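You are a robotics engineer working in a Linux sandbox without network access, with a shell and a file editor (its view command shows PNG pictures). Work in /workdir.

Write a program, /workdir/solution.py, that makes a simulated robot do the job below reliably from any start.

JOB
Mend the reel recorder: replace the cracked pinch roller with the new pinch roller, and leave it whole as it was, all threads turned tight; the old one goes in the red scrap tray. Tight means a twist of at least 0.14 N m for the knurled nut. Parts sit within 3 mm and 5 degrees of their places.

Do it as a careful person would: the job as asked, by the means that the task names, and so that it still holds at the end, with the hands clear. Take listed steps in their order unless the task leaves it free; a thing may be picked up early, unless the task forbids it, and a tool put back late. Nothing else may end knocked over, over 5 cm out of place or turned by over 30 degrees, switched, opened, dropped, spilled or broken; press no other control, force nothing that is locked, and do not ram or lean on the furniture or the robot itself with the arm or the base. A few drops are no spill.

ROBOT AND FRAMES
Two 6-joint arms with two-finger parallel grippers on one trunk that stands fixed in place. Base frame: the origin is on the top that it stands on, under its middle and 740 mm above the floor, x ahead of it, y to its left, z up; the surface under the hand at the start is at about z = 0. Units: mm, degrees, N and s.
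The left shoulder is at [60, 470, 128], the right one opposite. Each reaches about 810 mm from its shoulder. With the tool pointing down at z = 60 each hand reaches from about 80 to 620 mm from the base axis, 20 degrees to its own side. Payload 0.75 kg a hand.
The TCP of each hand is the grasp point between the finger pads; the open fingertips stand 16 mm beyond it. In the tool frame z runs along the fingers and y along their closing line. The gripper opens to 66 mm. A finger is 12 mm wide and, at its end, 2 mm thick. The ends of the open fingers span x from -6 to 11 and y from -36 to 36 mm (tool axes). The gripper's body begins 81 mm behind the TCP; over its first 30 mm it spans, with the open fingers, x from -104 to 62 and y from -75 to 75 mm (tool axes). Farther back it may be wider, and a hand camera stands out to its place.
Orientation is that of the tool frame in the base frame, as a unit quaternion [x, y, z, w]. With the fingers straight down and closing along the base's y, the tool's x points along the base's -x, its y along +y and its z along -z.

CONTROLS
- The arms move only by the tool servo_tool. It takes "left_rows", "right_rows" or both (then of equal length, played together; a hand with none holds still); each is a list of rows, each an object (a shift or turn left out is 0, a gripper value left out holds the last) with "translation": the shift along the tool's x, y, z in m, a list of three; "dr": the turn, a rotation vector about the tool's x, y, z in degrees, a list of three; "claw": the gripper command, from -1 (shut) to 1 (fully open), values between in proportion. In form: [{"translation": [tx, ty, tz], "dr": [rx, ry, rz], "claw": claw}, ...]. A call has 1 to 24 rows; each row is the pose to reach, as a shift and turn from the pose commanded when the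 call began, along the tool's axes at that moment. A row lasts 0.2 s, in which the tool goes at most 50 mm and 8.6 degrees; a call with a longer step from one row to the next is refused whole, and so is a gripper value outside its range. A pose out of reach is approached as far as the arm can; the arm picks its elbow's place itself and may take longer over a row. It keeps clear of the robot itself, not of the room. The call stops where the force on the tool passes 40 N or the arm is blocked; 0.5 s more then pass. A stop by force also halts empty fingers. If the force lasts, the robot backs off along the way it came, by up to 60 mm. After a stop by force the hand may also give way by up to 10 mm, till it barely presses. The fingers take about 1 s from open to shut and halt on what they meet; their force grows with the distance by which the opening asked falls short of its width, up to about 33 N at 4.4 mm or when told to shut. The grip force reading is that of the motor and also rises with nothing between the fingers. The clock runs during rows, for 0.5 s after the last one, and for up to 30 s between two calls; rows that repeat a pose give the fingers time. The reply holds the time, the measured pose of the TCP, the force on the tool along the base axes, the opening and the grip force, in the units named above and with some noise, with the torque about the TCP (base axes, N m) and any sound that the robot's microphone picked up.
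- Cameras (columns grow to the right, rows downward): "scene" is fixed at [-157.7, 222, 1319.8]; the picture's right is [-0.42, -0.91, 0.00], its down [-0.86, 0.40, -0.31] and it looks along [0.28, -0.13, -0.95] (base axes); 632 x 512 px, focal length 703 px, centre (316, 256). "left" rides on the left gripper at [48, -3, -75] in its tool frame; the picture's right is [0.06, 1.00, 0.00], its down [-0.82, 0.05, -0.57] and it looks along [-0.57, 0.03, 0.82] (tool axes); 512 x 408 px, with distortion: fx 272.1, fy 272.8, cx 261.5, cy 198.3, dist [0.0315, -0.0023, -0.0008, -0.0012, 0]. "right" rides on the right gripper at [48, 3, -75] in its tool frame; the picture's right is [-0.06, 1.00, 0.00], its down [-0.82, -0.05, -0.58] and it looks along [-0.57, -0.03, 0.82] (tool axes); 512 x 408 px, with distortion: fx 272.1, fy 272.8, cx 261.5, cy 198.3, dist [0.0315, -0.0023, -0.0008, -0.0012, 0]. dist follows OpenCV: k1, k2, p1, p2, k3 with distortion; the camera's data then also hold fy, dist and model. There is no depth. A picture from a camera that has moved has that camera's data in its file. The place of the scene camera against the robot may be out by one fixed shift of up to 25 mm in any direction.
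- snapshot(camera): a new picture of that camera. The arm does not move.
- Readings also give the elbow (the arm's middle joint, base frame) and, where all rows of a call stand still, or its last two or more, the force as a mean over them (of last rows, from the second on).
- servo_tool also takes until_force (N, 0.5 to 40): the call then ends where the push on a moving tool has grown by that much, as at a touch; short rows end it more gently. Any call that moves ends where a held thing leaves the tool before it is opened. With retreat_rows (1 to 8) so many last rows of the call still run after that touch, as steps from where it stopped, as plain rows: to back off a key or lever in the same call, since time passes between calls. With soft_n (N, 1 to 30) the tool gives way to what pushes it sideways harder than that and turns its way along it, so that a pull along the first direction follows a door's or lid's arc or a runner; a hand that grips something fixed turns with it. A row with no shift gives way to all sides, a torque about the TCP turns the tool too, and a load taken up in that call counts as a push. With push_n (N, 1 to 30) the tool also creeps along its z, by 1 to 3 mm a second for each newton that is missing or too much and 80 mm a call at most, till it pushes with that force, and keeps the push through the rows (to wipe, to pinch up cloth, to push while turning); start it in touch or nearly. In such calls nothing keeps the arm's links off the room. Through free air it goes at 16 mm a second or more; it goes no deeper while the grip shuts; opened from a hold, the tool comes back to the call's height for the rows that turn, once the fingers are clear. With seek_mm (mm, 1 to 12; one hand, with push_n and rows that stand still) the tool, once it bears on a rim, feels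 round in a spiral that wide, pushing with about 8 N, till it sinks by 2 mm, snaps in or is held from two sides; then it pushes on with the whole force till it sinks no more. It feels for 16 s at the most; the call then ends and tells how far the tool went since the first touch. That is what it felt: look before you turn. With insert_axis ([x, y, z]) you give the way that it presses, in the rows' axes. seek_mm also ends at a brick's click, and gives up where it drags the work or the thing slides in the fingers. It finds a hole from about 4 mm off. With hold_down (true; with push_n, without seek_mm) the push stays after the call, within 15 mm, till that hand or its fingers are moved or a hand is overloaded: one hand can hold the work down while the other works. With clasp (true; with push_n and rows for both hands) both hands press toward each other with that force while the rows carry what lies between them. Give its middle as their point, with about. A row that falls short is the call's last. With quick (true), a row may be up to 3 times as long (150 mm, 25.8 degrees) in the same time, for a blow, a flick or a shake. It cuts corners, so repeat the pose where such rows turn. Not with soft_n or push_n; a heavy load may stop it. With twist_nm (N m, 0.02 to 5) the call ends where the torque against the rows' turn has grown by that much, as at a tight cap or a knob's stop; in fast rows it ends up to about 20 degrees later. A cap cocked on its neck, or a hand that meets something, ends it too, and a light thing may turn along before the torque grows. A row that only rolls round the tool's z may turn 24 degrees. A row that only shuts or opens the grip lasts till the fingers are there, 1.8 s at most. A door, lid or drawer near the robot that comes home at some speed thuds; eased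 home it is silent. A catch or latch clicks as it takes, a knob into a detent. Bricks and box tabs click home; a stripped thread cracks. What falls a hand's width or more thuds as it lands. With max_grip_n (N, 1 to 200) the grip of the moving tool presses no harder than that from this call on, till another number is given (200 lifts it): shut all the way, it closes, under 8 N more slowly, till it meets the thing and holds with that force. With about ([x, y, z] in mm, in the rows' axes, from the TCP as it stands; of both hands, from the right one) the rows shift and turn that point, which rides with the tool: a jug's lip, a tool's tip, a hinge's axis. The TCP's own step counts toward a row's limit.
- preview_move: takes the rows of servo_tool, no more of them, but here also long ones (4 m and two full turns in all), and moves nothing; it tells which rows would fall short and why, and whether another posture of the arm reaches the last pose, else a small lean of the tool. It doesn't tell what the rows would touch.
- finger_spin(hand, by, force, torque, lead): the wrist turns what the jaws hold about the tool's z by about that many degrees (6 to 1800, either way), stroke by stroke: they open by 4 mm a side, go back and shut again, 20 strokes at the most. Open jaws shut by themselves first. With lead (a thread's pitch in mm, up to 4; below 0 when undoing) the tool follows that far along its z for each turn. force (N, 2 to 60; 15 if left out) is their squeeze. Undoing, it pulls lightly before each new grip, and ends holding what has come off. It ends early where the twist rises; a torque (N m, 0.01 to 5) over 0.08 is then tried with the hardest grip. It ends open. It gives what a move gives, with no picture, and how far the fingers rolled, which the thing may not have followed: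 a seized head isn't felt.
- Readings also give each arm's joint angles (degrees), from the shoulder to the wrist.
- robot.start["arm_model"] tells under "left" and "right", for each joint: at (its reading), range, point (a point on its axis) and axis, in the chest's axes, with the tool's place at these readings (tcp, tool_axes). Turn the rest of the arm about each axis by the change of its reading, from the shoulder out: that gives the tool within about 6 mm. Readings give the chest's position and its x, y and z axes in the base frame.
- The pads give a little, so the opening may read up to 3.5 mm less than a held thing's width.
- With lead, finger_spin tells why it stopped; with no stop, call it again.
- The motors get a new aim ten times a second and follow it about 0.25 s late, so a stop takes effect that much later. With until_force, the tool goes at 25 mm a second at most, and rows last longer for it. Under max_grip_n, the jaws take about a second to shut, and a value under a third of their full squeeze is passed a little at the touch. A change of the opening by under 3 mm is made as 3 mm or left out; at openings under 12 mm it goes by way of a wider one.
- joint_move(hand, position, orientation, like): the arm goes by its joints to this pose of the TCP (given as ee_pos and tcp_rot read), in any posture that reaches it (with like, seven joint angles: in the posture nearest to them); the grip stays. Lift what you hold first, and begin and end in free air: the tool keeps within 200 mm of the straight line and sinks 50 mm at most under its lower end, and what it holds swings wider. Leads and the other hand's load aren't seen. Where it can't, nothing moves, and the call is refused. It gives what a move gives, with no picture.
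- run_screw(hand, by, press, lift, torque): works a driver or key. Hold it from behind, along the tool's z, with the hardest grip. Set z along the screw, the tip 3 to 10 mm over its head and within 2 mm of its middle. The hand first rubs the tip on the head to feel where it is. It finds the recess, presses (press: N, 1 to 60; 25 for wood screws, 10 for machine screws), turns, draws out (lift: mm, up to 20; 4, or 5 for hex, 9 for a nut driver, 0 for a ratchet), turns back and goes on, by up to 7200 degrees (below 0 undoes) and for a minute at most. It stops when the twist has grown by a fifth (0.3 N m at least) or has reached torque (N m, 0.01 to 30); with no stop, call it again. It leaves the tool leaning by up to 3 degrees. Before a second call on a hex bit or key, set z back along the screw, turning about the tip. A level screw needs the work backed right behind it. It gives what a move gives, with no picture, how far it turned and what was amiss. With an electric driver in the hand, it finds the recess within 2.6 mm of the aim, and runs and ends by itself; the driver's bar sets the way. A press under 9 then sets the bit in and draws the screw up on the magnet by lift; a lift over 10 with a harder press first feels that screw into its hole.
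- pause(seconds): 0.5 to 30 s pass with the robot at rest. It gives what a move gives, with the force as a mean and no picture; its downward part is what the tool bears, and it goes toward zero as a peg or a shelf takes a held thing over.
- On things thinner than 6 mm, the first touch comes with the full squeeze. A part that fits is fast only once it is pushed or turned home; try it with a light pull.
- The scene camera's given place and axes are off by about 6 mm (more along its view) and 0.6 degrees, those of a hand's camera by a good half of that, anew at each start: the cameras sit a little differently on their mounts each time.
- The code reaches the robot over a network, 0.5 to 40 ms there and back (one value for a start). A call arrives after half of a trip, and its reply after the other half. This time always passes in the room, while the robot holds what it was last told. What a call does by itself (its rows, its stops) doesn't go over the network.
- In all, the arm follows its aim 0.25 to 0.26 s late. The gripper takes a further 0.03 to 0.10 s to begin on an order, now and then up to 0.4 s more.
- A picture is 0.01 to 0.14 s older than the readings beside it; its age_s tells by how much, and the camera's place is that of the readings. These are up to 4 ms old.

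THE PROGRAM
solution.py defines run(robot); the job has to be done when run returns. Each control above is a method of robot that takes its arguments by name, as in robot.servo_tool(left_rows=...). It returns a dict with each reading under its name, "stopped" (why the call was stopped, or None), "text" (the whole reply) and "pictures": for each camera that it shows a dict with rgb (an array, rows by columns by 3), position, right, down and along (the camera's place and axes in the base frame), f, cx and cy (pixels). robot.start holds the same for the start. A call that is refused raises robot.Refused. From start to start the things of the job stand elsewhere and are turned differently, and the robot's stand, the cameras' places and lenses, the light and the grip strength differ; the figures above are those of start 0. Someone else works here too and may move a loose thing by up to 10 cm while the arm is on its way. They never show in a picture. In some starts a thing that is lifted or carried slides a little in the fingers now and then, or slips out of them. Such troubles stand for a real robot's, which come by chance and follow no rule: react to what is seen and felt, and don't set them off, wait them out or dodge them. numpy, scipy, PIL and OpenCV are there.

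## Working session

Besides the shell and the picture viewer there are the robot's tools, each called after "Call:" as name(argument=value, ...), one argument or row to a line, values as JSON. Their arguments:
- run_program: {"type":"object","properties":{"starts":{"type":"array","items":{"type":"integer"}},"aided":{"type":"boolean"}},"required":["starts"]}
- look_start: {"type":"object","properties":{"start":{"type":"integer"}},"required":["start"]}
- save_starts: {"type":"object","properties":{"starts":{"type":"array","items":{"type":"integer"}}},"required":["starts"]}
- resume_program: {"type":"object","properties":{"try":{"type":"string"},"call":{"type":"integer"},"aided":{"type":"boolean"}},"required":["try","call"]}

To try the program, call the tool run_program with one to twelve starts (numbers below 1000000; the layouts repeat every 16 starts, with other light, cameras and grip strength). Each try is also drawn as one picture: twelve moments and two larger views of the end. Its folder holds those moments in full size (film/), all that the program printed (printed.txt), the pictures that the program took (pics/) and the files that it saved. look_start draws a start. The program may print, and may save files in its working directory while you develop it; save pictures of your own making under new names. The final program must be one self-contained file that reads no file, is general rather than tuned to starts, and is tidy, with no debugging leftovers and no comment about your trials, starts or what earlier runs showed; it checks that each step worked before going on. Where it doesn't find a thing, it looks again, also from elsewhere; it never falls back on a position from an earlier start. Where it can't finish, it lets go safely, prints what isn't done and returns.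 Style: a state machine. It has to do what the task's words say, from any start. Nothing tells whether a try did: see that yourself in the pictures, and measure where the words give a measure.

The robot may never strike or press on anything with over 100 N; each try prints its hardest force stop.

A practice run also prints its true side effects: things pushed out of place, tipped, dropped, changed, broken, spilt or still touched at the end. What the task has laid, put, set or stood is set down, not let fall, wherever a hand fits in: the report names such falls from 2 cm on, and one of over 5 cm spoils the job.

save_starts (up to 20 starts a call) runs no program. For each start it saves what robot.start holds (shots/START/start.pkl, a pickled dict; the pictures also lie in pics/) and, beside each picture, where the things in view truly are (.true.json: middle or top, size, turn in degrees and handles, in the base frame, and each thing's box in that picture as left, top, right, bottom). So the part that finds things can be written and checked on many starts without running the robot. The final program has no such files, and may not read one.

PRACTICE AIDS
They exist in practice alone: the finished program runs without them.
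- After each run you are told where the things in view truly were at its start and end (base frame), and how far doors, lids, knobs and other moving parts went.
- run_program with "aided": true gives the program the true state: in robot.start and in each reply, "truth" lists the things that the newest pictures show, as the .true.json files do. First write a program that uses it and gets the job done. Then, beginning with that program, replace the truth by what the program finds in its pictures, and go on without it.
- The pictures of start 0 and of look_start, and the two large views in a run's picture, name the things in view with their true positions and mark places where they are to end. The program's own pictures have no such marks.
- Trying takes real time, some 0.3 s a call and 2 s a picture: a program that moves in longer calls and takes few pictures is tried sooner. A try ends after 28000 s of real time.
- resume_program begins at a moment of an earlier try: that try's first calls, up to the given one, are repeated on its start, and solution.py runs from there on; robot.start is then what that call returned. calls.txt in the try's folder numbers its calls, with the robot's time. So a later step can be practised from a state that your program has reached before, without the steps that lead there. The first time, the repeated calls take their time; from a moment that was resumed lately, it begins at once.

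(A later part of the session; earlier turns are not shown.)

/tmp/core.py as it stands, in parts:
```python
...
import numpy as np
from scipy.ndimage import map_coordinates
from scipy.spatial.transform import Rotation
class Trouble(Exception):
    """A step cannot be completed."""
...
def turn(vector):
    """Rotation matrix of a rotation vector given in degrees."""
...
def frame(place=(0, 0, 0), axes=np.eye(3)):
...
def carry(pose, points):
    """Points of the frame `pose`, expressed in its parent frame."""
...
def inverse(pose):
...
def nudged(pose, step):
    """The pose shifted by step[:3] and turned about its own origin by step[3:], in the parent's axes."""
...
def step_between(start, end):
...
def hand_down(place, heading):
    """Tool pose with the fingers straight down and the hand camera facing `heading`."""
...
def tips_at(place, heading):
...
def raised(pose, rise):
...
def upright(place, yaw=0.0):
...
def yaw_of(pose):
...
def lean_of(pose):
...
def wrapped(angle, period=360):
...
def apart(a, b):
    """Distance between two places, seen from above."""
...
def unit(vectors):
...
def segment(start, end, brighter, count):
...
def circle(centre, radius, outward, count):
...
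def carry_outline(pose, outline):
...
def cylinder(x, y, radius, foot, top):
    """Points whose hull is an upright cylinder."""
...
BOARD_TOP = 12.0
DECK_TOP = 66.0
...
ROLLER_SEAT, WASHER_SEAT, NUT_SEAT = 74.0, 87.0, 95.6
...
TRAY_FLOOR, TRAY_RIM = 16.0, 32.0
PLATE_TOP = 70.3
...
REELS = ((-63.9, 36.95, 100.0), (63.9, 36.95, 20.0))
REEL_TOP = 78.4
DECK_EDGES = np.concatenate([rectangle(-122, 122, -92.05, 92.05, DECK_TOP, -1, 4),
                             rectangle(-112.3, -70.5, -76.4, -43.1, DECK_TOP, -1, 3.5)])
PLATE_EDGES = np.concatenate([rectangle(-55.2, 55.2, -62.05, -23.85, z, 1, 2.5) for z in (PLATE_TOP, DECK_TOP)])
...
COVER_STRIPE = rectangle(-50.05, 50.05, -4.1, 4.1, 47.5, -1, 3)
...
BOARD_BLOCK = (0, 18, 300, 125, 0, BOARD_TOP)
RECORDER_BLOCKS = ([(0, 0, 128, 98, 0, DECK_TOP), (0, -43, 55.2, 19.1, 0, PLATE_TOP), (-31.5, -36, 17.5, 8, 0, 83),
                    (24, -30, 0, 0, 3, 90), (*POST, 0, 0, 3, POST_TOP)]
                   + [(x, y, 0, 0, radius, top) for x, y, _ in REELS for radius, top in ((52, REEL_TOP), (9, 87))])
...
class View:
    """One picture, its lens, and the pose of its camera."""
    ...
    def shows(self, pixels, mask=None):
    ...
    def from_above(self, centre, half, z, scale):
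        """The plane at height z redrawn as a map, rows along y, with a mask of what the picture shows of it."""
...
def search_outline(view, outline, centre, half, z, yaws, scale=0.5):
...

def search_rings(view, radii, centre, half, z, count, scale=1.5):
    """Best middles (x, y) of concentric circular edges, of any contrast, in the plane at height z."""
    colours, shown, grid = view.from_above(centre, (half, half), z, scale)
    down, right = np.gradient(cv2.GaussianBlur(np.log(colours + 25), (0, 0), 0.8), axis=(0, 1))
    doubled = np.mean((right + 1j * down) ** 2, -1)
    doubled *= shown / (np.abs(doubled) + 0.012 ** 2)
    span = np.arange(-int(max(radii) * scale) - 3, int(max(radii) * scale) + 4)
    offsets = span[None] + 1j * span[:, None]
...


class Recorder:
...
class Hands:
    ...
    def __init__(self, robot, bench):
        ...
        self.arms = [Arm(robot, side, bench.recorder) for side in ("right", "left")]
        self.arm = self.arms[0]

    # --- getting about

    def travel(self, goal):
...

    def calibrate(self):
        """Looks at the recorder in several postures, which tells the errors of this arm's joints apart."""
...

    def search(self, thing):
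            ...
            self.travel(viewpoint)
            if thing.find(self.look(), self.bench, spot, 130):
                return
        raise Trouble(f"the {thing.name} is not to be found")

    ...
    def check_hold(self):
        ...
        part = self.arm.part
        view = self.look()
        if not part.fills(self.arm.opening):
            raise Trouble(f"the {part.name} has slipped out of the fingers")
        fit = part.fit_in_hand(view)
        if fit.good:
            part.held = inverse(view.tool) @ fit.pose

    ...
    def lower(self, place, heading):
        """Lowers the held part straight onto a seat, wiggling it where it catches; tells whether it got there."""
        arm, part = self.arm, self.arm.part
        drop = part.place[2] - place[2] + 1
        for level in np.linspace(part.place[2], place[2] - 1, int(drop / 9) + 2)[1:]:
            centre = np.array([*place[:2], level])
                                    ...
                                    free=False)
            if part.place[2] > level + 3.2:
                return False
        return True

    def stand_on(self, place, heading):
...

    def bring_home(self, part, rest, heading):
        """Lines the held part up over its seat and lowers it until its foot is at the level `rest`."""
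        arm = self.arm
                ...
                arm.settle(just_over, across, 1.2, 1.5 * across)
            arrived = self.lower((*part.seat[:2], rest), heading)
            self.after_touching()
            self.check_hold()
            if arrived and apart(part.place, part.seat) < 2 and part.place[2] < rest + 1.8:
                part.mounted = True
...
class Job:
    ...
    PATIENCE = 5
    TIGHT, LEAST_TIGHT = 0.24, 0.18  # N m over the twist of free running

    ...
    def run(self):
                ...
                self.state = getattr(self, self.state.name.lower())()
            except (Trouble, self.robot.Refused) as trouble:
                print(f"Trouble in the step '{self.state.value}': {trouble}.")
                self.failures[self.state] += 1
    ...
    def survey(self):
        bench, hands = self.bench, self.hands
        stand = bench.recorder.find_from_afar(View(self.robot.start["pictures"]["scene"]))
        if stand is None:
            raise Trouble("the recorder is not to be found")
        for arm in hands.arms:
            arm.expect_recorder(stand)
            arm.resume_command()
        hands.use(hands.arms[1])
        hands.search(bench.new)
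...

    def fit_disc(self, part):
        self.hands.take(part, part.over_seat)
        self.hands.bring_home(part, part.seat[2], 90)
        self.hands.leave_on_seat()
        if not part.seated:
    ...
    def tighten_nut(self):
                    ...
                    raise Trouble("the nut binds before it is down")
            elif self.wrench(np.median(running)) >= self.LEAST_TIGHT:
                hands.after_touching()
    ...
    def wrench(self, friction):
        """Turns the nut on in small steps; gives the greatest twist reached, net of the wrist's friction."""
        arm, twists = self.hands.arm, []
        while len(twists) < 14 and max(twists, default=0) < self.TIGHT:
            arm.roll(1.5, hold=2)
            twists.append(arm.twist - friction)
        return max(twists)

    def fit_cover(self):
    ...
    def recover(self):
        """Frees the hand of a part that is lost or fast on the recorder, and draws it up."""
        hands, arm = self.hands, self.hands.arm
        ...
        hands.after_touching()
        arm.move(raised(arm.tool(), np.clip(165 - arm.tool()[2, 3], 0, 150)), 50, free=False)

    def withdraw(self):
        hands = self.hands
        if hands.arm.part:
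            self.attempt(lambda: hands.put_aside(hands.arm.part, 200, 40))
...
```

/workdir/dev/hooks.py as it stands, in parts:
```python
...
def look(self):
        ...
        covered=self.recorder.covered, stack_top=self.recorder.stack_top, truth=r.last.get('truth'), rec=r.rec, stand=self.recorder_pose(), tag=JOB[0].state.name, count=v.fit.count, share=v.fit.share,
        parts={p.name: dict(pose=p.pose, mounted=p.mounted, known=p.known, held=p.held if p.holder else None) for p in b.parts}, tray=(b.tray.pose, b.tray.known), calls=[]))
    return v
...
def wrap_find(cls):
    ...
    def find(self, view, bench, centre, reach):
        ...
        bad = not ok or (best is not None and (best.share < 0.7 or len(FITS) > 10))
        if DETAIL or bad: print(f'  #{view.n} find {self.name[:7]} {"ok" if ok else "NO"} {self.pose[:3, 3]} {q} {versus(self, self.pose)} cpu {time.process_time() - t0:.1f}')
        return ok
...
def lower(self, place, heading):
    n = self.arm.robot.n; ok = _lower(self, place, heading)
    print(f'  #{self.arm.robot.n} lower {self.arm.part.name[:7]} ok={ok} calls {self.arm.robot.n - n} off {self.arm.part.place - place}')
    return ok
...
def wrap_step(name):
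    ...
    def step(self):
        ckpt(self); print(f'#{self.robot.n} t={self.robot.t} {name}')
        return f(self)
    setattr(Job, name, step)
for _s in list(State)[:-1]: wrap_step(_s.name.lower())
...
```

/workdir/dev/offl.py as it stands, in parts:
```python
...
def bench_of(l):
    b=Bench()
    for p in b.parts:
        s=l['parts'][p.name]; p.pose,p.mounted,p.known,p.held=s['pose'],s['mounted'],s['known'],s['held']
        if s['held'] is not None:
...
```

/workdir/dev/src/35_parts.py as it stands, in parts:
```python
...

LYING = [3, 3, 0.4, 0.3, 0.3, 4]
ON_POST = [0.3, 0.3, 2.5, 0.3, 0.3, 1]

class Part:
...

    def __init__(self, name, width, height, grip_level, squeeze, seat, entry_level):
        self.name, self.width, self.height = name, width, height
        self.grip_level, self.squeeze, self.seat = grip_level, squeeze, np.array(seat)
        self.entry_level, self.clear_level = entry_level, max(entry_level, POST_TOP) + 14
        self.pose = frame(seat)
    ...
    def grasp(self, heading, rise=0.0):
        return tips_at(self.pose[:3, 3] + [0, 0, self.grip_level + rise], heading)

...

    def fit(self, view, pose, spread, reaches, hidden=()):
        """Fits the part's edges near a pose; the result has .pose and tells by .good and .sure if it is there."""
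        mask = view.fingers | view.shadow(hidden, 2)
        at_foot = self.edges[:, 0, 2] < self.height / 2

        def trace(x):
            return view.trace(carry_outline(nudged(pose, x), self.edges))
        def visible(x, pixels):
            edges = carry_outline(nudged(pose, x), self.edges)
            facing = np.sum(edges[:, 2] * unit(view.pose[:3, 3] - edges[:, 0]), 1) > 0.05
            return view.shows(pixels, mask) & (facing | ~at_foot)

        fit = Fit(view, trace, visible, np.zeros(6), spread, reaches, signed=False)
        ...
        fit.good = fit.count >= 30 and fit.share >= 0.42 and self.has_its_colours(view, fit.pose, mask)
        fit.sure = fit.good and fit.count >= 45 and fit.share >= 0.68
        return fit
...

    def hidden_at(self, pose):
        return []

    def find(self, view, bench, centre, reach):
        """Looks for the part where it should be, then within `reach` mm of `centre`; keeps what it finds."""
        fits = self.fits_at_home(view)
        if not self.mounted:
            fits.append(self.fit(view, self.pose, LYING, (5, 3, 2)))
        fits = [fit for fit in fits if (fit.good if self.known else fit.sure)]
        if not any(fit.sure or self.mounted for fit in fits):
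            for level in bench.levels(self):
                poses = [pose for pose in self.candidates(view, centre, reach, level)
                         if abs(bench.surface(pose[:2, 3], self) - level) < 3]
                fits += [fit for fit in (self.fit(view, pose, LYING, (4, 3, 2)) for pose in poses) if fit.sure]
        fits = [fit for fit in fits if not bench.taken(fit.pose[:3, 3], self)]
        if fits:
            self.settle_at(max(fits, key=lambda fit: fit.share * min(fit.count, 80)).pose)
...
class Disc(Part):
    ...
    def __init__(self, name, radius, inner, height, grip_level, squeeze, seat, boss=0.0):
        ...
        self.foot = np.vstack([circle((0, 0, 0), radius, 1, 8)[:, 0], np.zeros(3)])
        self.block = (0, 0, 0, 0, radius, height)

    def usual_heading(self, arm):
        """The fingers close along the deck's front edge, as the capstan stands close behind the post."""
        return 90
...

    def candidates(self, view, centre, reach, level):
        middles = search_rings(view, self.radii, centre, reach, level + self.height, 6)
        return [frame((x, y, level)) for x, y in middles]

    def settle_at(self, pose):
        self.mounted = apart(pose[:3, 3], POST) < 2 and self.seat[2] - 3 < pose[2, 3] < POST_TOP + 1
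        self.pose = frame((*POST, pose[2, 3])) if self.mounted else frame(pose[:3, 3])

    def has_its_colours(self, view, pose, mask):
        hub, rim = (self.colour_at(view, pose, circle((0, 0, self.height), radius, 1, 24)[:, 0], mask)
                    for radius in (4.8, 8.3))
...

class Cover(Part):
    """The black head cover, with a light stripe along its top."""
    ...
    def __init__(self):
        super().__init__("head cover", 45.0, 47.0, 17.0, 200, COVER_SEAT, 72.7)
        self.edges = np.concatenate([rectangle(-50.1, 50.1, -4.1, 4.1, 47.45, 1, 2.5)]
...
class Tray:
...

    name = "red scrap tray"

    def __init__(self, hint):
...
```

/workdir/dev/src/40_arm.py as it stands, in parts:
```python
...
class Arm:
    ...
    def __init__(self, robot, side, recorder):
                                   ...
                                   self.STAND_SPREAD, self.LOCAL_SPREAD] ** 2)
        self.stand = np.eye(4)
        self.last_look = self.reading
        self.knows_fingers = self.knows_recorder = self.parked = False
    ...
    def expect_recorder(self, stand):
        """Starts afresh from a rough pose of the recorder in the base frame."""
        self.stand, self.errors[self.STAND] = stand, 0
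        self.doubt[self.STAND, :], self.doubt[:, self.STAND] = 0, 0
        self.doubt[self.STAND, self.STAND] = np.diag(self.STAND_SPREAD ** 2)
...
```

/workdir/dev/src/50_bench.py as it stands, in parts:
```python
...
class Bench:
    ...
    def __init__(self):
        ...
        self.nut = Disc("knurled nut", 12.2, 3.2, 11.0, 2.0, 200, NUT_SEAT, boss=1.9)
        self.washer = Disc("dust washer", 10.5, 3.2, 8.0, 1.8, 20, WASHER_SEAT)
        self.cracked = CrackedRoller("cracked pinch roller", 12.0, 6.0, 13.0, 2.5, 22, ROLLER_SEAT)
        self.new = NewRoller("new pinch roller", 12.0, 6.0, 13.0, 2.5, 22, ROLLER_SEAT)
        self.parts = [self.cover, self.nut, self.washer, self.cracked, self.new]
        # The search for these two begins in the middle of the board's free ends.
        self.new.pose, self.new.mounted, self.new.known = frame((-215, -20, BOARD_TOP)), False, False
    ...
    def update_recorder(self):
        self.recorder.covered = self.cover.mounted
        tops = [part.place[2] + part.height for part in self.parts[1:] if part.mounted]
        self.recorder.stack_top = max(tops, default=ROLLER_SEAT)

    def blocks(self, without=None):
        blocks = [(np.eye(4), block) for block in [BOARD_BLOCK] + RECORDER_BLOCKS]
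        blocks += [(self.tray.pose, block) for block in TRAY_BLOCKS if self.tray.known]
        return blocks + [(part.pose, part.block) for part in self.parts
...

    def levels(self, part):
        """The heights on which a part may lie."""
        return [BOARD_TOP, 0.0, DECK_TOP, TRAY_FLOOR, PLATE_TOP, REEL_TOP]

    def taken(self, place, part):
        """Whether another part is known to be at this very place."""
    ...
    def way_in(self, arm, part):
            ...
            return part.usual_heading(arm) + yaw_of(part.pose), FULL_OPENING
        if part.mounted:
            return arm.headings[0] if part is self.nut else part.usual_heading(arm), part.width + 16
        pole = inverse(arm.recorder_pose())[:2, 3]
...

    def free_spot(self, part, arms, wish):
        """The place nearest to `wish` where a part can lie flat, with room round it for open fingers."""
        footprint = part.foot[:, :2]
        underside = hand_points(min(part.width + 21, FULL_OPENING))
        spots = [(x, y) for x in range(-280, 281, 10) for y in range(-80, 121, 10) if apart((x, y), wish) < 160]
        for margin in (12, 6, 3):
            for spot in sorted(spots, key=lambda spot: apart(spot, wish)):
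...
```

```bash
cd /workdir/dev
cat > ed.py <<'E'
def sub(f,a,b):
    f='/workdir/dev/src/'+[x for x in __import__('os').listdir('/workdir/dev/src') if x.startswith(f)][0]
    s=open(f).read(); assert s.count(a)==1,(f,a,s.count(a)); open(f,'w').write(s.replace(a,b))
E
python3 - <<'E'
from ed import sub
sub('35','''        at_foot = self.edges[:, 0, 2] < self.height / 2

''','''
''')
sub('35','''            edges = carry_outline(nudged(pose, x), self.edges)
            facing = np.sum(edges[:, 2] * unit(view.pose[:3, 3] - edges[:, 0]), 1) > 0.05
            return view.shows(pixels, mask) & (facing | ~at_foot)
''','''            return view.shows(pixels, mask) & self.facing(carry(inverse(nudged(pose, x)), view.pose[:3, 3]))
''')
sub('35','''    def fit(self, view, pose, spread''','''    def facing(self, eye):
        """Which of its edges can be seen from a point in its own frame: the top ones and the near foot."""
        points, outward = self.edges[:, 0], self.edges[:, 2]
        return (points[:, 2] > self.height / 2) | (np.sum(outward * unit(eye - points), 1) > 0.05)

    def fit(self, view, pose, spread''')
E
cat > t_rim.py <<'E'
from offl import *
import time, glob
class OnRim(Part):
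    def __init__(self, disc, boss):
        radius, inner = disc.radii; thickness = disc.height - boss
        super().__init__(disc.name, thickness, 2 * radius, 0.7 * radius, disc.squeeze, (0, 0, 0), 0)
        rings = [circle((0, 0, side * thickness / 2), r, 1, n) for side in (-1, 1) for r, n in ((radius, 48), (inner, 20))]
        tread = [segment(p - (0, 0, thickness / 2), p + (0, 0, thickness / 2), out, 6)[1:-1] for p, _, out in circle((0, 0, 0), radius, 1, 30)]
        self.edges = carry_outline(frame((0, 0, radius), turn((90, 0, 0))), np.concatenate(rings + tread))
        self.mounted = self.known = False
        self.radius=radius
    def facing(self, eye):
        points, along, outward = np.moveaxis(self.edges, 1, 0)
        sight = unit(eye[..., None, :] - points)
        radial, axial = np.sum(outward * sight, -1), np.sign(points[:, 1]) * sight[..., 1]
        on_tread = np.hypot(points[:, 0], points[:, 2] - self.radius) > self.radius - 0.1
        return np.where(np.abs(along[:, 1]) > 0.5, np.abs(radial) < 0.105, (axial > 0.15) | (on_tread & (radial > 0)))
    def has_its_colours(self,*a): return True
    def candidates(self, view, bench, centre, reach):
        span = np.arange(-reach, reach, 2.0)
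        spots = np.stack(np.meshgrid(span, span), -1).reshape(-1, 2) + centre
        spots = np.column_stack([spots, bench.heights(spots)])
        pixels = view.pixels(spots + (0, 0, 0.7 * self.height))
        free = view.shows(pixels) & (bench.heights(spots, 4) == spots[:, 2])
        level = np.log(view.rgb + 25)
        usual = np.log(cv2.medianBlur(view.rgb.astype(np.uint8), 51) + 25.0)
        oddness = cv2.GaussianBlur(np.minimum(np.linalg.norm(level - usual, axis=-1), 0.4), (0, 0), 5)
        spots = spots[free][np.argsort(-oddness[tuple(pixels[free].astype(int).T[::-1])])[:2500]]
        down, right = np.gradient(level, axis=(0, 1))
        doubled = np.mean((right + 1j * down) ** 2, -1); doubled /= np.abs(doubled) + 0.012 ** 2
        doubled = cv2.GaussianBlur(doubled.real, (0, 0), 1) + 1j * cv2.GaussianBlur(doubled.imag, (0, 0), 1)
        scores, yaws = [], range(0, 180, 12)
        for yaw in yaws:
            axes = turn((0, 0, yaw))
            spot, sample = np.nonzero(self.facing((view.pose[:3, 3] - spots) @ axes))
            edges = self.edges[sample] @ axes.T; edges[:, 0] += spots[spot]
            pixels, normals = view.trace(edges)
            column, row = np.clip(np.rint(pixels).astype(int), 0, np.array(view.grey.shape[::-1]) - 1).T
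            agreement = (doubled[row, column] * (normals @ [1, -1j]) ** 2).real * view.shows(pixels)
            scores.append(np.bincount(spot, agreement, len(spots)) / np.bincount(spot, minlength=len(spots)))
        scores = np.array(scores); found = []
        for k in np.argsort(-scores.max(0)):
            if all(apart(spots[k], pose[:3, 3]) > 8 for _,pose in found) and len(found) < 5:
                found.append((scores[:,k].max(),upright(spots[k], yaws[scores[:, k].argmax()])))
        return found
if __name__=='__main__':
  for run,lo in (('025_start13',320),('025_start18',307)):
    seen=[]
    for l in load(run):
        t=truth(l,'knurled nut')
        if l['n']<lo or t is None: continue
        v=view_of(l); b=bench_of(l); b.nut.mounted=b.nut.known=False
        if not v.shows(v.pixels(t[0])[None])[0] or any(np.linalg.norm(v.pose[:3,3]-s)<30 for s in seen): continue
        seen.append(v.pose[:3,3]); part=OnRim(b.nut,1.9); t0=time.time()
        c=part.candidates(v,b,t[0][:2]+[20,-30],130); out=[]
        for s,p in c:
            f=part.fit(v,p,[3,3,.4,.3,.3,10],(3,2,2)); out.append(f"{'*' if apart(f.pose[:3,3],t[0])<5 else ' '}{s:.2f}/{f.count}/{f.share:.2f}")
        print(run[-2:],l['n'],(v.pose[:3,3]-t[0]).round(),' '.join(out),'%.1fs'%(time.time()-t0))
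E
python3 t_rim.py
```

```text
13 320 [-32. -84. 220.]  0.59/37/0.69  0.58/44/0.81  0.55/44/0.81  0.52/36/0.67  0.51/23/0.43 2.8s
13 324 [ 58. -61. 220.]  0.56/49/0.60  0.50/27/0.50  0.43/23/0.43  0.43/19/0.50  0.42/36/0.36 2.7s
13 330 [-161.  -64.  219.]  0.36/17/0.30  0.34/13/0.15  0.30/28/0.34  0.30/28/0.50  0.29/20/0.24 2.7s
13 336 [  60. -223.  218.]  0.54/34/0.61  0.48/21/0.39  0.44/12/0.22 *0.43/80/0.85  0.41/23/0.43 3.0s
13 338 [169. -62. 219.]  0.57/20/0.36  0.57/21/0.38  0.51/23/0.43  0.45/14/0.26  0.44/14/0.30 2.7s
13 352 [ 12. -58. 239.]  0.51/36/0.64  0.51/25/0.46  0.49/33/0.61  0.46/20/0.37  0.44/27/0.50 2.4s
13 375 [-63. -69. 216.]  0.54/21/0.39  0.47/18/0.32 *0.47/47/0.47  0.46/30/0.56  0.44/23/0.43 2.6s
18 322 [117. -73. 229.]  0.53/21/0.39  0.53/19/0.35  0.51/30/0.56  0.50/25/0.46  0.50/15/0.28 2.7s
18 324 [-91.   4. 229.]  0.54/30/0.54  0.52/29/0.54  0.50/20/0.37  0.49/22/0.41  0.48/19/0.35 2.5s
```

```bash
cd /workdir/dev; python3 - <<'E'
from t_rim import *
from mont import mont
ims=[]
for run,n in (('025_start13',320),('025_start13',324),('025_start13',336),('025_start13',352),('025_start18',322),('025_start18',324)):
    l={x['n']:x for x in load(run)}[n]; t=truth(l,'knurled nut'); v=view_of(l); b=bench_of(l); b.nut.mounted=b.nut.known=False
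    part=OnRim(b.nut,1.9)
    fs=[part.fit(v,upright(t[0]-[dx,dy,12],y),[3,3,.4,.3,.3,10],(4,3,2,2)) for y in range(0,180,15) for dx in (-2,2) for dy in (-2,2)]
    f=max(fs,key=lambda f:f.count); print(n,f.count,f.share,f.pose[:3,3],yaw_of(f.pose),t, b.heights(f.pose[:3,3]))
    im=draw(v,carry_outline(f.pose,part.edges)[f.seen],f.matched[f.seen],scale=6)
    for s,p in part.candidates(v,b,t[0][:2]+[20,-30],130): print('   ',round(s,2),p[:3,3])
    p=(v.pixels(t[0])*6).astype(int); im=cv2.copyMakeBorder(im,200,200,200,200,0); ims.append(im[p[1]:p[1]+400,p[0]:p[0]+400].copy())
mont(ims,'/workdir/v/a.png',3,1.0)
E
```

```text
320 90 0.9090909090909091 [159.89   6.12  11.96] 15.520758290142881 (array([159.87,   6.58,  24.  ]), 90, -163.0) 12.0
    0.59 [127.87  26.58  66.  ]
    0.58 [127.87  14.58  66.  ]
    0.55 [127.87   4.58  66.  ]
    0.52 [127.87  36.58  66.  ]
    0.51 [119.87  16.58  66.  ]
324 84 0.8155339805825242 [159.88   6.05  12.  ] 17.769447318298035 (array([159.87,   6.58,  24.  ]), 90, -163.0) 12.0
    0.56 [191.87 -17.42  16.  ]
    0.5 [179.87 -39.42  16.  ]
    0.43 [179.87 -29.42  16.  ]
    0.43 [261.87 -47.42  16.  ]
    0.42 [267.87 -23.42  32.  ]
336 80 0.851063829787234 [159.96   6.12  11.92] 17.39156473694042 (array([159.87,   6.58,  24.  ]), 90, -163.0) 12.0
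    0.54 [283.87  86.58  12.  ]
    0.48 [179.87 -59.42  16.  ]
    0.44 [179.87 -47.42  16.  ]
    0.43 [159.87   6.58  12.  ]
    0.41 [  49.87 -153.42    0.  ]
352 85 0.8585858585858586 [159.75   6.03  11.96] 16.122056164210044 (array([159.87,   6.58,  24.  ]), 90, -163.0) 12.0
    0.51 [119.87 102.58  12.  ]
    0.51 [119.87  50.58  66.  ]
    0.49 [173.87 -31.42  32.  ]
    0.46 [189.87 -11.42  16.  ]
    0.44 [125.87  42.58  66.  ]
322 88 0.8888888888888888 [  -7.06 -143.42   -0.08] 107.8083013713107 (array([  -9.49, -144.19,   12.  ]), 90, -72.0) 0.0
    0.53 [ -21.49 -162.19    0.  ]
    0.53 [124.51 -46.19  66.  ]
    0.51 [ -29.49 -160.19    0.  ]
    0.5 [132.51 -48.19  12.  ]
    0.5 [126.51 -62.19  66.  ]
324 44 0.8 [  -8.09 -143.31   -0.01] 108.17255471625141 (array([  -9.49, -144.19,   12.  ]), 90, -72.0) 0.0
    0.54 [ -51.49 -116.19    0.  ]
    0.52 [-115.49  -64.19   66.  ]
    0.5 [-105.49 -116.19    0.  ]
    0.49 [-119.49 -116.19    0.  ]
    0.48 [  56.51 -106.19   12.  ]
```

View /workdir/v/a.png

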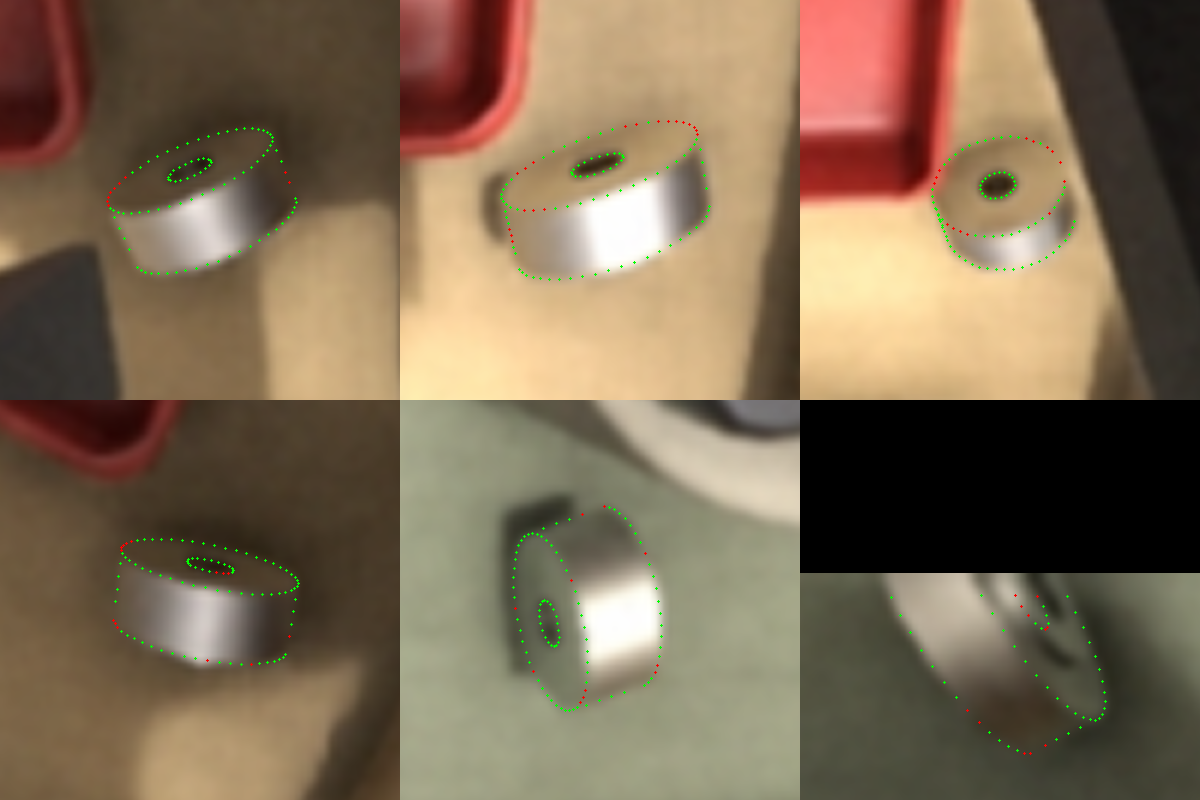

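```bash
cd /workdir/dev; python3 - <<'E'
s=open('t_rim.py').read()
a=s.index("        level = np.log(view.rgb + 25)"); b=s.index("        scores, yaws")
s=s[:a]+'''        down, right = np.gradient(np.log(view.rgb + 25), axis=(0, 1))
        doubled = np.mean((right + 1j * down) ** 2, -1); doubled /= np.abs(doubled) + 0.012 ** 2
        bends = gaussian_filter(np.abs(doubled), 7) - np.abs(gaussian_filter(doubled, 7))
        doubled = gaussian_filter(doubled, 0.8) - gaussian_filter(doubled, 12)
        spots = spots[free][np.argsort(-bends[tuple(pixels[free].astype(int).T[::-1])])[:2500]]
'''+s[b:]
s=s.replace("/ np.bincount(spot, minlength=len(spots)))","/ 90)").replace("import time, glob","import time, glob\nfrom scipy.ndimage import gaussian_filter")
s=s.replace("(0, 0, 0.7 * self.height)","(0, 0, 0.6 * self.height)")
open('t_rim.py','w').write(s)
E
python3 t_rim.py
```

```text
13 320 [-32. -84. 220.] *0.42/90/0.91  0.41/35/0.35  0.37/29/0.54  0.31/36/0.36  0.29/34/0.33 2.7s
13 324 [ 58. -61. 220.] *0.42/81/0.82  0.33/33/0.33  0.30/15/0.28  0.29/18/0.18  0.28/19/0.19 2.6s
13 330 [-161.  -64.  219.]  0.32/31/0.31  0.30/13/0.15  0.29/20/0.20  0.28/32/0.32  0.24/28/0.34 2.6s
13 336 [  60. -223.  218.] *0.55/80/0.85  0.51/51/0.50  0.42/44/0.44  0.39/33/0.59  0.37/22/0.41 2.8s
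13 338 [169. -62. 219.]  0.40/22/0.39  0.40/21/0.39 *0.38/54/0.72  0.30/23/0.43  0.26/30/0.29 2.7s
13 352 [ 12. -58. 239.] *0.39/85/0.86  0.38/47/0.47  0.35/32/0.31  0.35/34/0.33  0.35/12/0.14 2.7s
13 375 [-63. -69. 216.] *0.39/82/0.83  0.38/43/0.42  0.36/38/0.38  0.34/17/0.19  0.32/18/0.18 2.5s
18 322 [117. -73. 229.] *0.40/89/0.90  0.36/26/0.28  0.32/23/0.23  0.30/14/0.25  0.27/32/0.32 2.6s
18 324 [-91.   4. 229.]  0.34/32/0.39  0.29/47/0.46  0.28/18/0.18  0.28/27/0.35  0.26/36/0.36 2.6s
```

```bash
cd /workdir/dev; python3 - <<'E'
from ed import sub
sub('00','from scipy.ndimage import map_coordinates','from scipy.ndimage import gaussian_filter, map_coordinates')
sub('30','''def search_rings(view, radii, centre, half, z, count, scale=1.5):
    """Best middles (x, y) of concentric circular edges, of any contrast, in the plane at height z."""
    colours, shown, grid = view.from_above(centre, (half, half), z, scale)
    down, right = np.gradient(cv2.GaussianBlur(np.log(colours + 25), (0, 0), 0.8), axis=(0, 1))
    doubled = np.mean((right + 1j * down) ** 2, -1)
    doubled *= shown / (np.abs(doubled) + 0.012 ** 2)
''','''def edge_field(colours):
    """Edges of any contrast as complex numbers: of length up to 1, at twice the angle of their normal."""
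    down, right = np.gradient(np.log(colours + 25), axis=(0, 1))
    doubled = np.mean((right + 1j * down) ** 2, -1)
    return doubled / (np.abs(doubled) + 0.012 ** 2)


def search_rings(view, radii, centre, half, z, count, scale=1.5):
    """Best middles (x, y) of concentric circular edges in the plane at height z."""
    colours, shown, grid = view.from_above(centre, (half, half), z, scale)
    doubled = edge_field(cv2.GaussianBlur(colours, (0, 0), 0.8)) * shown
''')
sub('35','''LYING = [3, 3, 0.4, 0.3, 0.3, 4]
''','''# How far a part may be from where it is expected: shifts along x, y, z and turns about them.
LYING = [3, 3, 0.4, 0.3, 0.3, 6]
PROPPED = [5, 5, 8, 10, 10, 6]
''')
sub('35','''    def __init__(self, name, width, height, grip_level, squeeze, seat, entry_level):
        self.name, self.width, self.height = name, width, height
        self.grip_level, self.squeeze, self.seat = grip_level, squeeze, np.array(seat)
''','''    SURE_COUNT = 45
    on_rim = None

    def __init__(self, name, width, height, grip_level, squeeze, seat=(0, 0, 0), entry_level=0.0):
        self.name, self.width, self.height = name, width, height
        self.grip_level, self.squeeze, self.seat = grip_level, squeeze, np.array(seat)
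''')
sub('35','''        return tips_at(self.pose[:3, 3] + [0, 0, self.grip_level + rise], heading)''',
'''        middle = carry(self.pose, (0, 0, self.height / 2))
        return tips_at(middle + [0, 0, self.grip_level - self.height / 2 + rise], heading)''')
sub('35','fit.good and fit.count >= 45 and','fit.good and fit.count >= self.SURE_COUNT and')
sub('35','''    def hidden_at(self, pose):
        return []

''','''    def hidden_at(self, pose):
        return []

    def has_its_colours(self, view, pose, mask):
        return True

    def fits_at_home(self, view):
        return []

    def fits_around(self, view, bench, centre, reach):
        return [self.fit(view, pose, LYING, (4, 3, 2)) for pose in self.candidates(view, bench, centre, reach)]

    def settle_at(self, pose):
        self.pose = pose if lean_of(pose) > 2 else upright(pose[:3, 3], yaw_of(pose))

''')
sub('35','''            fits.append(self.fit(view, self.pose, LYING, (5, 3, 2)))
''','''            fits.append(self.fit(view, self.pose, PROPPED if lean_of(self.pose) > 2 else LYING, (5, 3, 2)))
''')
sub('35','''            for level in bench.levels(self):
                poses = [pose for pose in self.candidates(view, centre, reach, level)
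                         if abs(bench.surface(pose[:2, 3], self) - level) < 3]
                fits += [fit for fit in (self.fit(view, pose, LYING, (4, 3, 2)) for pose in poses) if fit.sure]
''','''            fits += [fit for fit in self.fits_around(view, bench, centre, reach) if fit.sure]
''')
sub('35','''        self.block = (0, 0, 0, 0, radius, height)
''','''        self.block = (0, 0, 0, 0, radius, height)
        self.on_rim = DiscOnRim(self, boss)
''')
sub('35','''    def candidates(self, view, centre, reach, level):
        middles = search_rings(view, self.radii, centre, reach, level + self.height, 6)
        return [frame((x, y, level)) for x, y in middles]
''','''    def candidates(self, view, bench, centre, reach):
        return [frame((*middle, level)) for level in LEVELS
                for middle in search_rings(view, self.radii, centre, reach, level + self.height, 6)
                if abs(bench.surface(middle, self) - level) < 3]
''')
sub('35','''class Cover(Part):''','''class DiscOnRim(Part):
    """A disc that has fallen and stands on its rim, with its axis along y."""

    SURE_COUNT = 62
    PUSH = 32.0

    def __init__(self, disc, boss):
        radius, inner = disc.radii
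        half = (disc.height - boss) / 2
        super().__init__(disc.name, disc.height, 2 * radius, 0.6 * radius, disc.squeeze)
        self.mounted = self.known = False
        faces = [circle((0, 0, z), size, 1, count) for z in (-half, half) for size, count in ((radius, 48), (inner, 20))]
        tread = [segment(point - (0, 0, half), point + (0, 0, half), outward, 6)[1:-1]
                 for point, _, outward in circle((0, 0, 0), radius, 1, 30)]
        stood_up = frame((0, 0, radius), turn((90, 0, 0)))
        self.edges = carry_outline(stood_up, np.concatenate(faces + tread))
        self.body = carry(stood_up, cylinder(0, 0, radius + 0.5, -half, half))
        self.foot = np.array([(x, y, 0) for x in (-radius, 0, radius) for y in (-half, half)])
        self.block = (0, 0, radius, half, 0, self.height)
        self.half = half

    def usual_heading(self, arm):
        return 90

    def facing(self, eye):
        """The near face, the near half of the far rim, and the tread's outline; takes many eyes at once."""
        points, along, outward = np.moveaxis(self.edges, 1, 0)
        sight = unit(eye[..., None, :] - points)
        radial, axial = np.sum(outward * sight, -1), np.sign(points[:, 1]) * sight[..., 1]
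        on_tread = np.hypot(points[:, 0], points[:, 2] - self.height / 2) > self.height / 2 - 0.1
        return np.where(np.abs(along[:, 1]) > 0.5, np.abs(radial) < 0.105, (axial > 0.15) | (on_tread & (radial > 0)))

    def candidates(self, view, bench, centre, reach):
        """Tries its outline at every turn on those level spots where the picture has edges in many directions."""
        span = np.arange(-reach, reach, 2.0)
        spots = np.stack(np.meshgrid(span, span), -1).reshape(-1, 2) + centre
        spots = np.column_stack([spots, bench.heights(spots, 0, self)])
        pixels = view.pixels(spots + (0, 0, 0.6 * self.height))
        usable = view.shows(pixels) & (bench.heights(spots, 4, self) == spots[:, 2])
        field = edge_field(view.rgb)
        bends = gaussian_filter(np.abs(field), 7) - np.abs(gaussian_filter(field, 7))
        spots = spots[usable][np.argsort(-bends[tuple(pixels[usable].astype(int).T[::-1])])[:2500]]
        field = gaussian_filter(field, 0.8) - gaussian_filter(field, 12)
        scores, yaws, poses = [], range(0, 180, 12), []
        for yaw in yaws:
            axes = turn((0, 0, yaw))
            spot, sample = np.nonzero(self.facing((view.pose[:3, 3] - spots) @ axes))
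            edges = self.edges[sample] @ axes.T
            edges[:, 0] += spots[spot]
            pixels, normals = view.trace(edges)
            agreement = map_coordinates(field, pixels.T[::-1], order=0) * (normals @ [1, -1j]) ** 2
            scores.append(np.bincount(spot, agreement.real * view.shows(pixels), len(spots)))
        for k in np.argsort(-np.max(scores, 0)):
            if len(poses) < 8 and all(apart(spots[k], pose[:3, 3]) > 8 for pose in poses):
                poses.append(upright(spots[k], yaws[np.argmax([score[k] for score in scores])]))
        return poses

    def toward_foot(self, view):
        """The way along its axis to the face with the boss, which shows against the board in an edge-on view."""
        def bulge(side):
            boss, beside = (self.colour_at(view, self.pose, [(x, side * (self.half + out), self.height / 2 + 5.5)
                                                             for x in np.linspace(-2, 2, 5)], view.fingers)
                            for out in (1.3, 4))
            return 0 if boss is None or beside is None else np.linalg.norm(np.log(boss / beside))

        return max((-1, 1), key=bulge) * self.pose[:3, 1]


class Cover(Part):''')
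sub('35','''    def candidates(self, view, centre, reach, level):
        stripe = carry_outline(frame((0, 0, level)), COVER_STRIPE)
        yaws = yaw_of(self.pose) + np.arange(-88, 90, 4)
        found = search_outline(view, stripe, np.asarray(centre), (reach, reach), level + self.height, yaws, 0.7)
        return [upright((x, y, level), yaw) for _, x, y, yaw in found[:3]]

    def settle_at(self, pose):
        self.mounted = apart(pose[:3, 3], self.seat) < 5 and pose[2, 3] < self.seat[2] + 10
        self.pose = upright(pose[:3, 3], yaw_of(pose))
''','''    def fits_around(self, view, bench, centre, reach):
        """Finds it by its stripe, lying flat if that fits, else propped up on something."""
        yaws, poses = yaw_of(self.pose) + np.arange(-88, 90, 4), []
        for level in LEVELS + (92.0, 40.0):
            stripe = carry_outline(frame((0, 0, level)), COVER_STRIPE)
            found = search_outline(view, stripe, np.asarray(centre), (reach, reach), level + self.height, yaws, 0.7)
            poses += [upright((x, y, level), yaw) for _, x, y, yaw in found[:3]]
        flat = [self.fit(view, pose, LYING, (4, 3, 2)) for pose in poses
                if abs(bench.surface(pose[:2, 3], self) - pose[2, 3]) < 3]
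        if any(fit.sure for fit in flat):
            return flat
        return [self.fit(view, pose, PROPPED, (8, 6, 4, 3, 2, 2)) for pose in poses]

    def settle_at(self, pose):
        self.mounted = apart(pose[:3, 3], self.seat) < 5 and pose[2, 3] < self.seat[2] + 10
        super().settle_at(pose)
''')
sub('35','45.0, 47.0, 17.0, 200','45.0, 47.0, 12.0, 200')
sub('35','''    def usual_heading(self, arm):
        """The fingers close along''','''    def usual_heading(self, arm):
        """The fingers close along''')
sub('20','''REEL_TOP = 78.4
''','''REEL_TOP = 78.4
LEVELS = (BOARD_TOP, 0.0, DECK_TOP, TRAY_FLOOR, PLATE_TOP, REEL_TOP)
''')
sub('50','''    def levels(self, part):
        """The heights on which a part may lie."""
        return [BOARD_TOP, 0.0, DECK_TOP, TRAY_FLOOR, PLATE_TOP, REEL_TOP]

''','')
sub('50','8.0, 1.8, 20, WASHER_SEAT','8.0, 3.0, 22, WASHER_SEAT')
sub('50','''        self.parts = [self.cover, self.nut, self.washer, self.cracked, self.new]
''','''        self.discs = [self.nut, self.washer, self.cracked, self.new]
        self.parts = [self.cover] + self.discs + [disc.on_rim for disc in self.discs]
        self.board = np.eye(4)
''')
sub('50','for part in self.parts[1:] if part.mounted]','for part in self.discs if part.mounted]')
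sub('50','''    def blocks(self, without=None):
        blocks = [(np.eye(4), block) for block in [BOARD_BLOCK] + RECORDER_BLOCKS]
''','''    def follow_recorder(self, shift):
        """Takes the places of all that has stayed put over into the frame of a recorder that has been moved."""
        self.board = shift @ self.board
        for thing in [self.tray] + [part for part in self.parts if not part.mounted]:
            thing.pose = shift @ thing.pose

    def blocks(self, without=None):
        blocks = [(self.board, BOARD_BLOCK)] + [(np.eye(4), block) for block in RECORDER_BLOCKS]
''')
sub('50','''        if part.mounted:
            return arm.headings[0]''','''        if isinstance(part, DiscOnRim):
            return arm.headings.mean() + wrapped(yaw_of(part.pose) - arm.headings.mean(), 180), part.width + 14
        if part.mounted:
            return arm.headings[0]''')
sub('50','''    def free_spot(self, part, arms, wish):
        """The place nearest to `wish` where a part can lie flat, with room round it for open fingers."""
        footprint = part.foot[:, :2]
''','''    def free_spot(self, part, arms, wish, margins=(12, 6, 3)):
        """The place nearest to `wish` where a part can lie flat, with room round it for open fingers."""
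        footprint = part.foot[:, :2]
''')
sub('50','for margin in (12, 6, 3):','for margin in margins:')
sub('40','''        self.stand = np.eye(4)
''','''        self.stand = upright((0, 0, 0), -90)
''')
sub('60','''        self.arm = self.arms[0]

''','''        self.arm = self.arms[0]
        self.robot, self.stand = robot, None

''')
sub('60','''    def calibrate(self):''','''    def far_views(self):
        """Pictures of the whole table, with how far their axes may be out: the easiest first."""
        yield View(self.robot.snapshot(camera="scene")["pictures"]["scene"]), 0.5
        for self.arm in sorted(self.arms, key=lambda arm: arm is not self.arm):
            self.park()
        yield View(self.robot.snapshot(camera="scene")["pictures"]["scene"]), 0.5
        for self.arm in self.arms:
            self.travel(inverse(self.arm.recorder_pose()) @ hand_down((280, -60 * self.arm.sign, 300), 0))
            view = View(self.robot.snapshot(camera=self.arm.side)["pictures"][self.arm.side])
            self.park()
            yield view, 4

    def locate_recorder(self):
        """Finds roughly where the recorder stands; each arm then has to look at it closely again."""
        self.bench.update_recorder()
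        for view, lean in self.far_views():
            stand = self.bench.recorder.find_from_afar(view, lean)
            if stand is not None:
                break
        else:
            raise Trouble("the recorder is not to be found")
        if self.stand is not None and np.linalg.norm(step_between(self.stand, stand)) > 8:
            self.bench.follow_recorder(inverse(stand) @ self.stand)
        self.stand = stand
        for arm in self.arms:
            arm.expect_recorder(stand)

    def calibrate(self):''')
sub('40','''        self.stand, self.errors[self.STAND] = stand, 0
''','''        self.stand, self.errors[self.STAND], self.knows_recorder = stand, 0, False
''')
sub('60','''            if thing.find(self.look(), self.bench, spot, 130):
                return
''','''            view = self.look()
            if thing.find(view, self.bench, spot, 130):
                return
            if thing.on_rim and thing.on_rim.find(view, self.bench, spot, 130) and self.lay_flat(thing):
                return
''')
sub('35','''    name = "red scrap tray"
''','''    name, on_rim = "red scrap tray", None
''')
sub('60','''    def bring_home(self, part, rest, heading):
        """Lines the held part up over its seat and lowers it until its foot is at the level `rest`."""''','''    def lay_flat(self, disc):
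        """Takes a disc that stands on its rim to an open place and tips it onto its foot with one finger."""
        standing = disc.on_rim
        try:
            self.take(standing, standing.place)
            self.set_down(self.bench.free_spot(standing, [self.arm], (200 * self.arm.sign, 40), (standing.PUSH,)))
            if not (standing.known and self.reach_for(standing)):
                return False
            arm, way = self.arm, standing.toward_foot(self.look())
            beside = standing.grasp(arm.heading(arm.tool()), 0.7 * standing.height - standing.grip_level)
            arm.set_opening(standing.width + 28)
            arm.move(beside, 30)
            arm.settle(beside, 2.0, 1.0, 2.0)
            arm.move(nudged(beside, np.r_[(standing.PUSH - 4) * way, 0, 0, 0]), 15, free=False)
            arm.move(raised(arm.tool(), 30), 60)
            disc.settle_at(frame(standing.place + way * (standing.half + standing.height / 2)))
        finally:
            standing.known = False
        return self.finds(disc, np.inf)

    def bring_home(self, part, rest, heading, slack=1.8):
        """Lines the held part up over its seat and lowers it until its foot is within `slack` of the level `rest`."""''')
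sub('60','''            arrived = self.lower((*part.seat[:2], rest), heading)
''','''            self.lower((*part.seat[:2], rest), heading)
''')
sub('60','''            if arrived and apart(part.place, part.seat) < 2 and part.place[2] < rest + 1.8:''','''            if apart(part.place, part.seat) < 2 and part.place[2] < rest + slack:''')
sub('60','''wiggling it where it catches; tells whether it got there."""''','''wiggling it where it catches, as far as it will go."""''')
sub('60','int(drop / 9) + 2','int(drop / 6.5) + 2')
sub('60','''            if part.place[2] > level + 3.2:
                return False
        return True
''','''            if part.place[2] > level + 3.2:
                return
''')
sub('70','''        self.hands.bring_home(part, part.seat[2], 90)
''','''        self.hands.bring_home(part, part.seat[2], 90, slack=9)
''')
sub('70','''    def fit_disc(self, part):
''','''    def fit_disc(self, part):
        """Threads a roller or washer on the post, down which it slides by itself for the last few millimetres."""
''')
sub('70','''        stand = bench.recorder.find_from_afar(View(self.robot.start["pictures"]["scene"]))
        if stand is None:
            raise Trouble("the recorder is not to be found")
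        for arm in hands.arms:
            arm.expect_recorder(stand)
            arm.resume_command()
''','''        for arm in hands.arms:
            arm.resume_command()
        hands.locate_recorder()
''')
sub('70','''            elif self.wrench(np.median(running)) >= self.LEAST_TIGHT:''','''            elif self.wrench(np.median(running)):''')
sub('70','''        """Turns the nut on in small steps; gives the greatest twist reached, net of the wrist's friction."""
        arm, twists = self.hands.arm, []
        while len(twists) < 14 and max(twists, default=0) < self.TIGHT:
            arm.roll(1.5, hold=2)
            twists.append(arm.twist - friction)
        return max(twists)
''','''        """Turns the nut on in small steps; tells whether it took a tight twist, net of the wrist's friction."""
        arm, tight_readings = self.hands.arm, 0
        for _ in range(24):
            arm.roll(1.2, hold=2)
            tight_readings += arm.twist - friction >= self.TIGHT
            if tight_readings >= 4 or arm.twist - friction >= 1.5 * self.TIGHT:
                return True
        return False
''')
sub('70','''    TIGHT, LEAST_TIGHT = 0.24, 0.18  # N m over the twist of free running''','''    TIGHT = 0.18  # N m, with a margin over the 0.14 asked''')
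sub('70','''            except (Trouble, self.robot.Refused) as trouble:
                print(f"Trouble in''','''            except Exception as trouble:
                print(f"Trouble in''')
sub('70','''        except (Trouble, self.robot.Refused) as trouble:
            print(f"Further''','''        except Exception as trouble:
            print(f"Further''')
sub('70','''        """Frees the hand of a part that is lost or fast on the recorder, and draws it up."""''','''        """Frees the hand of a part that is lost or fast on the recorder, draws it up, and finds the recorder."""''')
sub('70','''0, 150)), 50, free=False)
''','''0, 150)), 50, free=False)
        if self.state is not State.SURVEY and not arm.knows_recorder:
            hands.locate_recorder()
            hands.use(arm)
''')
E
python3 - <<'E'
s=open('/workdir/dev/hooks.py').read()
s=s.replace("ok = _lower(self, place, heading)\n","_lower(self, place, heading); ok = self.arm.part.place[2] < place[2] + 2.2\n")
s=s.replace("for p in b.parts}, tray","for p in b.parts[:5]}, tray")
s=s.replace("find {self.name[:7]} {\"ok\"","{\"rim\" if isinstance(self, DiscOnRim) else \"find\"} {self.name[:7]} {\"ok\"")
s=s.replace("        return f(self)\n","""        try: return f(self)
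        except Exception as e:
            if not isinstance(e, (Trouble, self.robot.Refused)): print('CRASH', traceback.format_exc())
            raise
""")
open('/workdir/dev/hooks.py','w').write(s)
s=open('/workdir/dev/offl.py').read().replace("for p in b.parts:\n","for p in b.parts[:5]:\n"); open('/workdir/dev/offl.py','w').write(s)
E
python3 - <<'E'
from offl import *
l={x['n']:x for x in load('026_start24')}[205]; v=view_of(l); b=bench_of(l); p=b.cracked
hub,rim=(p.colour_at(v,p.pose,circle((0,0,13),r,1,24)[:,0],v.fingers) for r in (4.8,8.3)); print(hub,rim,warmth(hub),warmth(rim))
import glob,time
for name in ('cracked pinch roller','new pinch roller','knurled nut','dust washer'):
    R=[]
    for d in sorted(glob.glob('/workdir/runs/026_*')):
        for l in load(d.split('/')[-1]):
            for c in l['calls']:
                if c[0]=='find' and c[1]==name and c[4]:
                    v=view_of(l); p=[p for p in Bench().parts if p.name==name][0]
                    hub,rim=(p.colour_at(v,c[5],circle((0,0,p.height),r,1,24)[:,0],v.fingers) for r in (4.8,8.3))
                    R.append([warmth(hub),warmth(rim),rim[0]/hub[0],warmth(hub)-warmth(rim)])
    print(name,len(R),np.min(R,0),np.max(R,0))
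l={x['n']:x for x in load('025_start13')}[320]; v=view_of(l); b=bench_of(l); t0=time.time(); print(b.nut.on_rim.find(v,b,np.array([130,0.]),130),b.nut.on_rim.pose[:3,3],time.time()-t0)
E
```

```text
[81.72 64.55 23.66] [74.68 54.87 35.89] 0.5509563 0.3508797
cracked pinch roller 61 [0.44 0.32 0.52 0.11] [0.68 0.44 1.16 0.31]
new pinch roller 64 [ 0.42 -0.01  0.16  0.33] [0.69 0.16 0.34 0.65]
knurled nut 376 [-0.01 -0.    0.91 -0.01] [0.14 0.15 1.09 0.01]
dust washer 108 [ 0.02  0.02  0.96 -0.02] [0.16 0.16 1.14 0.01]Traceback (most recent call last):
  File "<stdin>", line 2, in <module>
  File "/workdir/dev/ed.py", line 3, in sub
    s=open(f).read(); assert s.count(a)==1,(f,a,s.count(a)); open(f,'w').write(s.replace(a,b))
                             ^^^^^^^^^^^^^
AssertionError: ('/workdir/dev/src/00_head.py', 'from scipy.ndimage import map_coordinates', 0)
Traceback (most recent call last):
  File "<stdin>", line 15, in <module>
AttributeError: 'Disc' object has no attribute 'on_rim'
```

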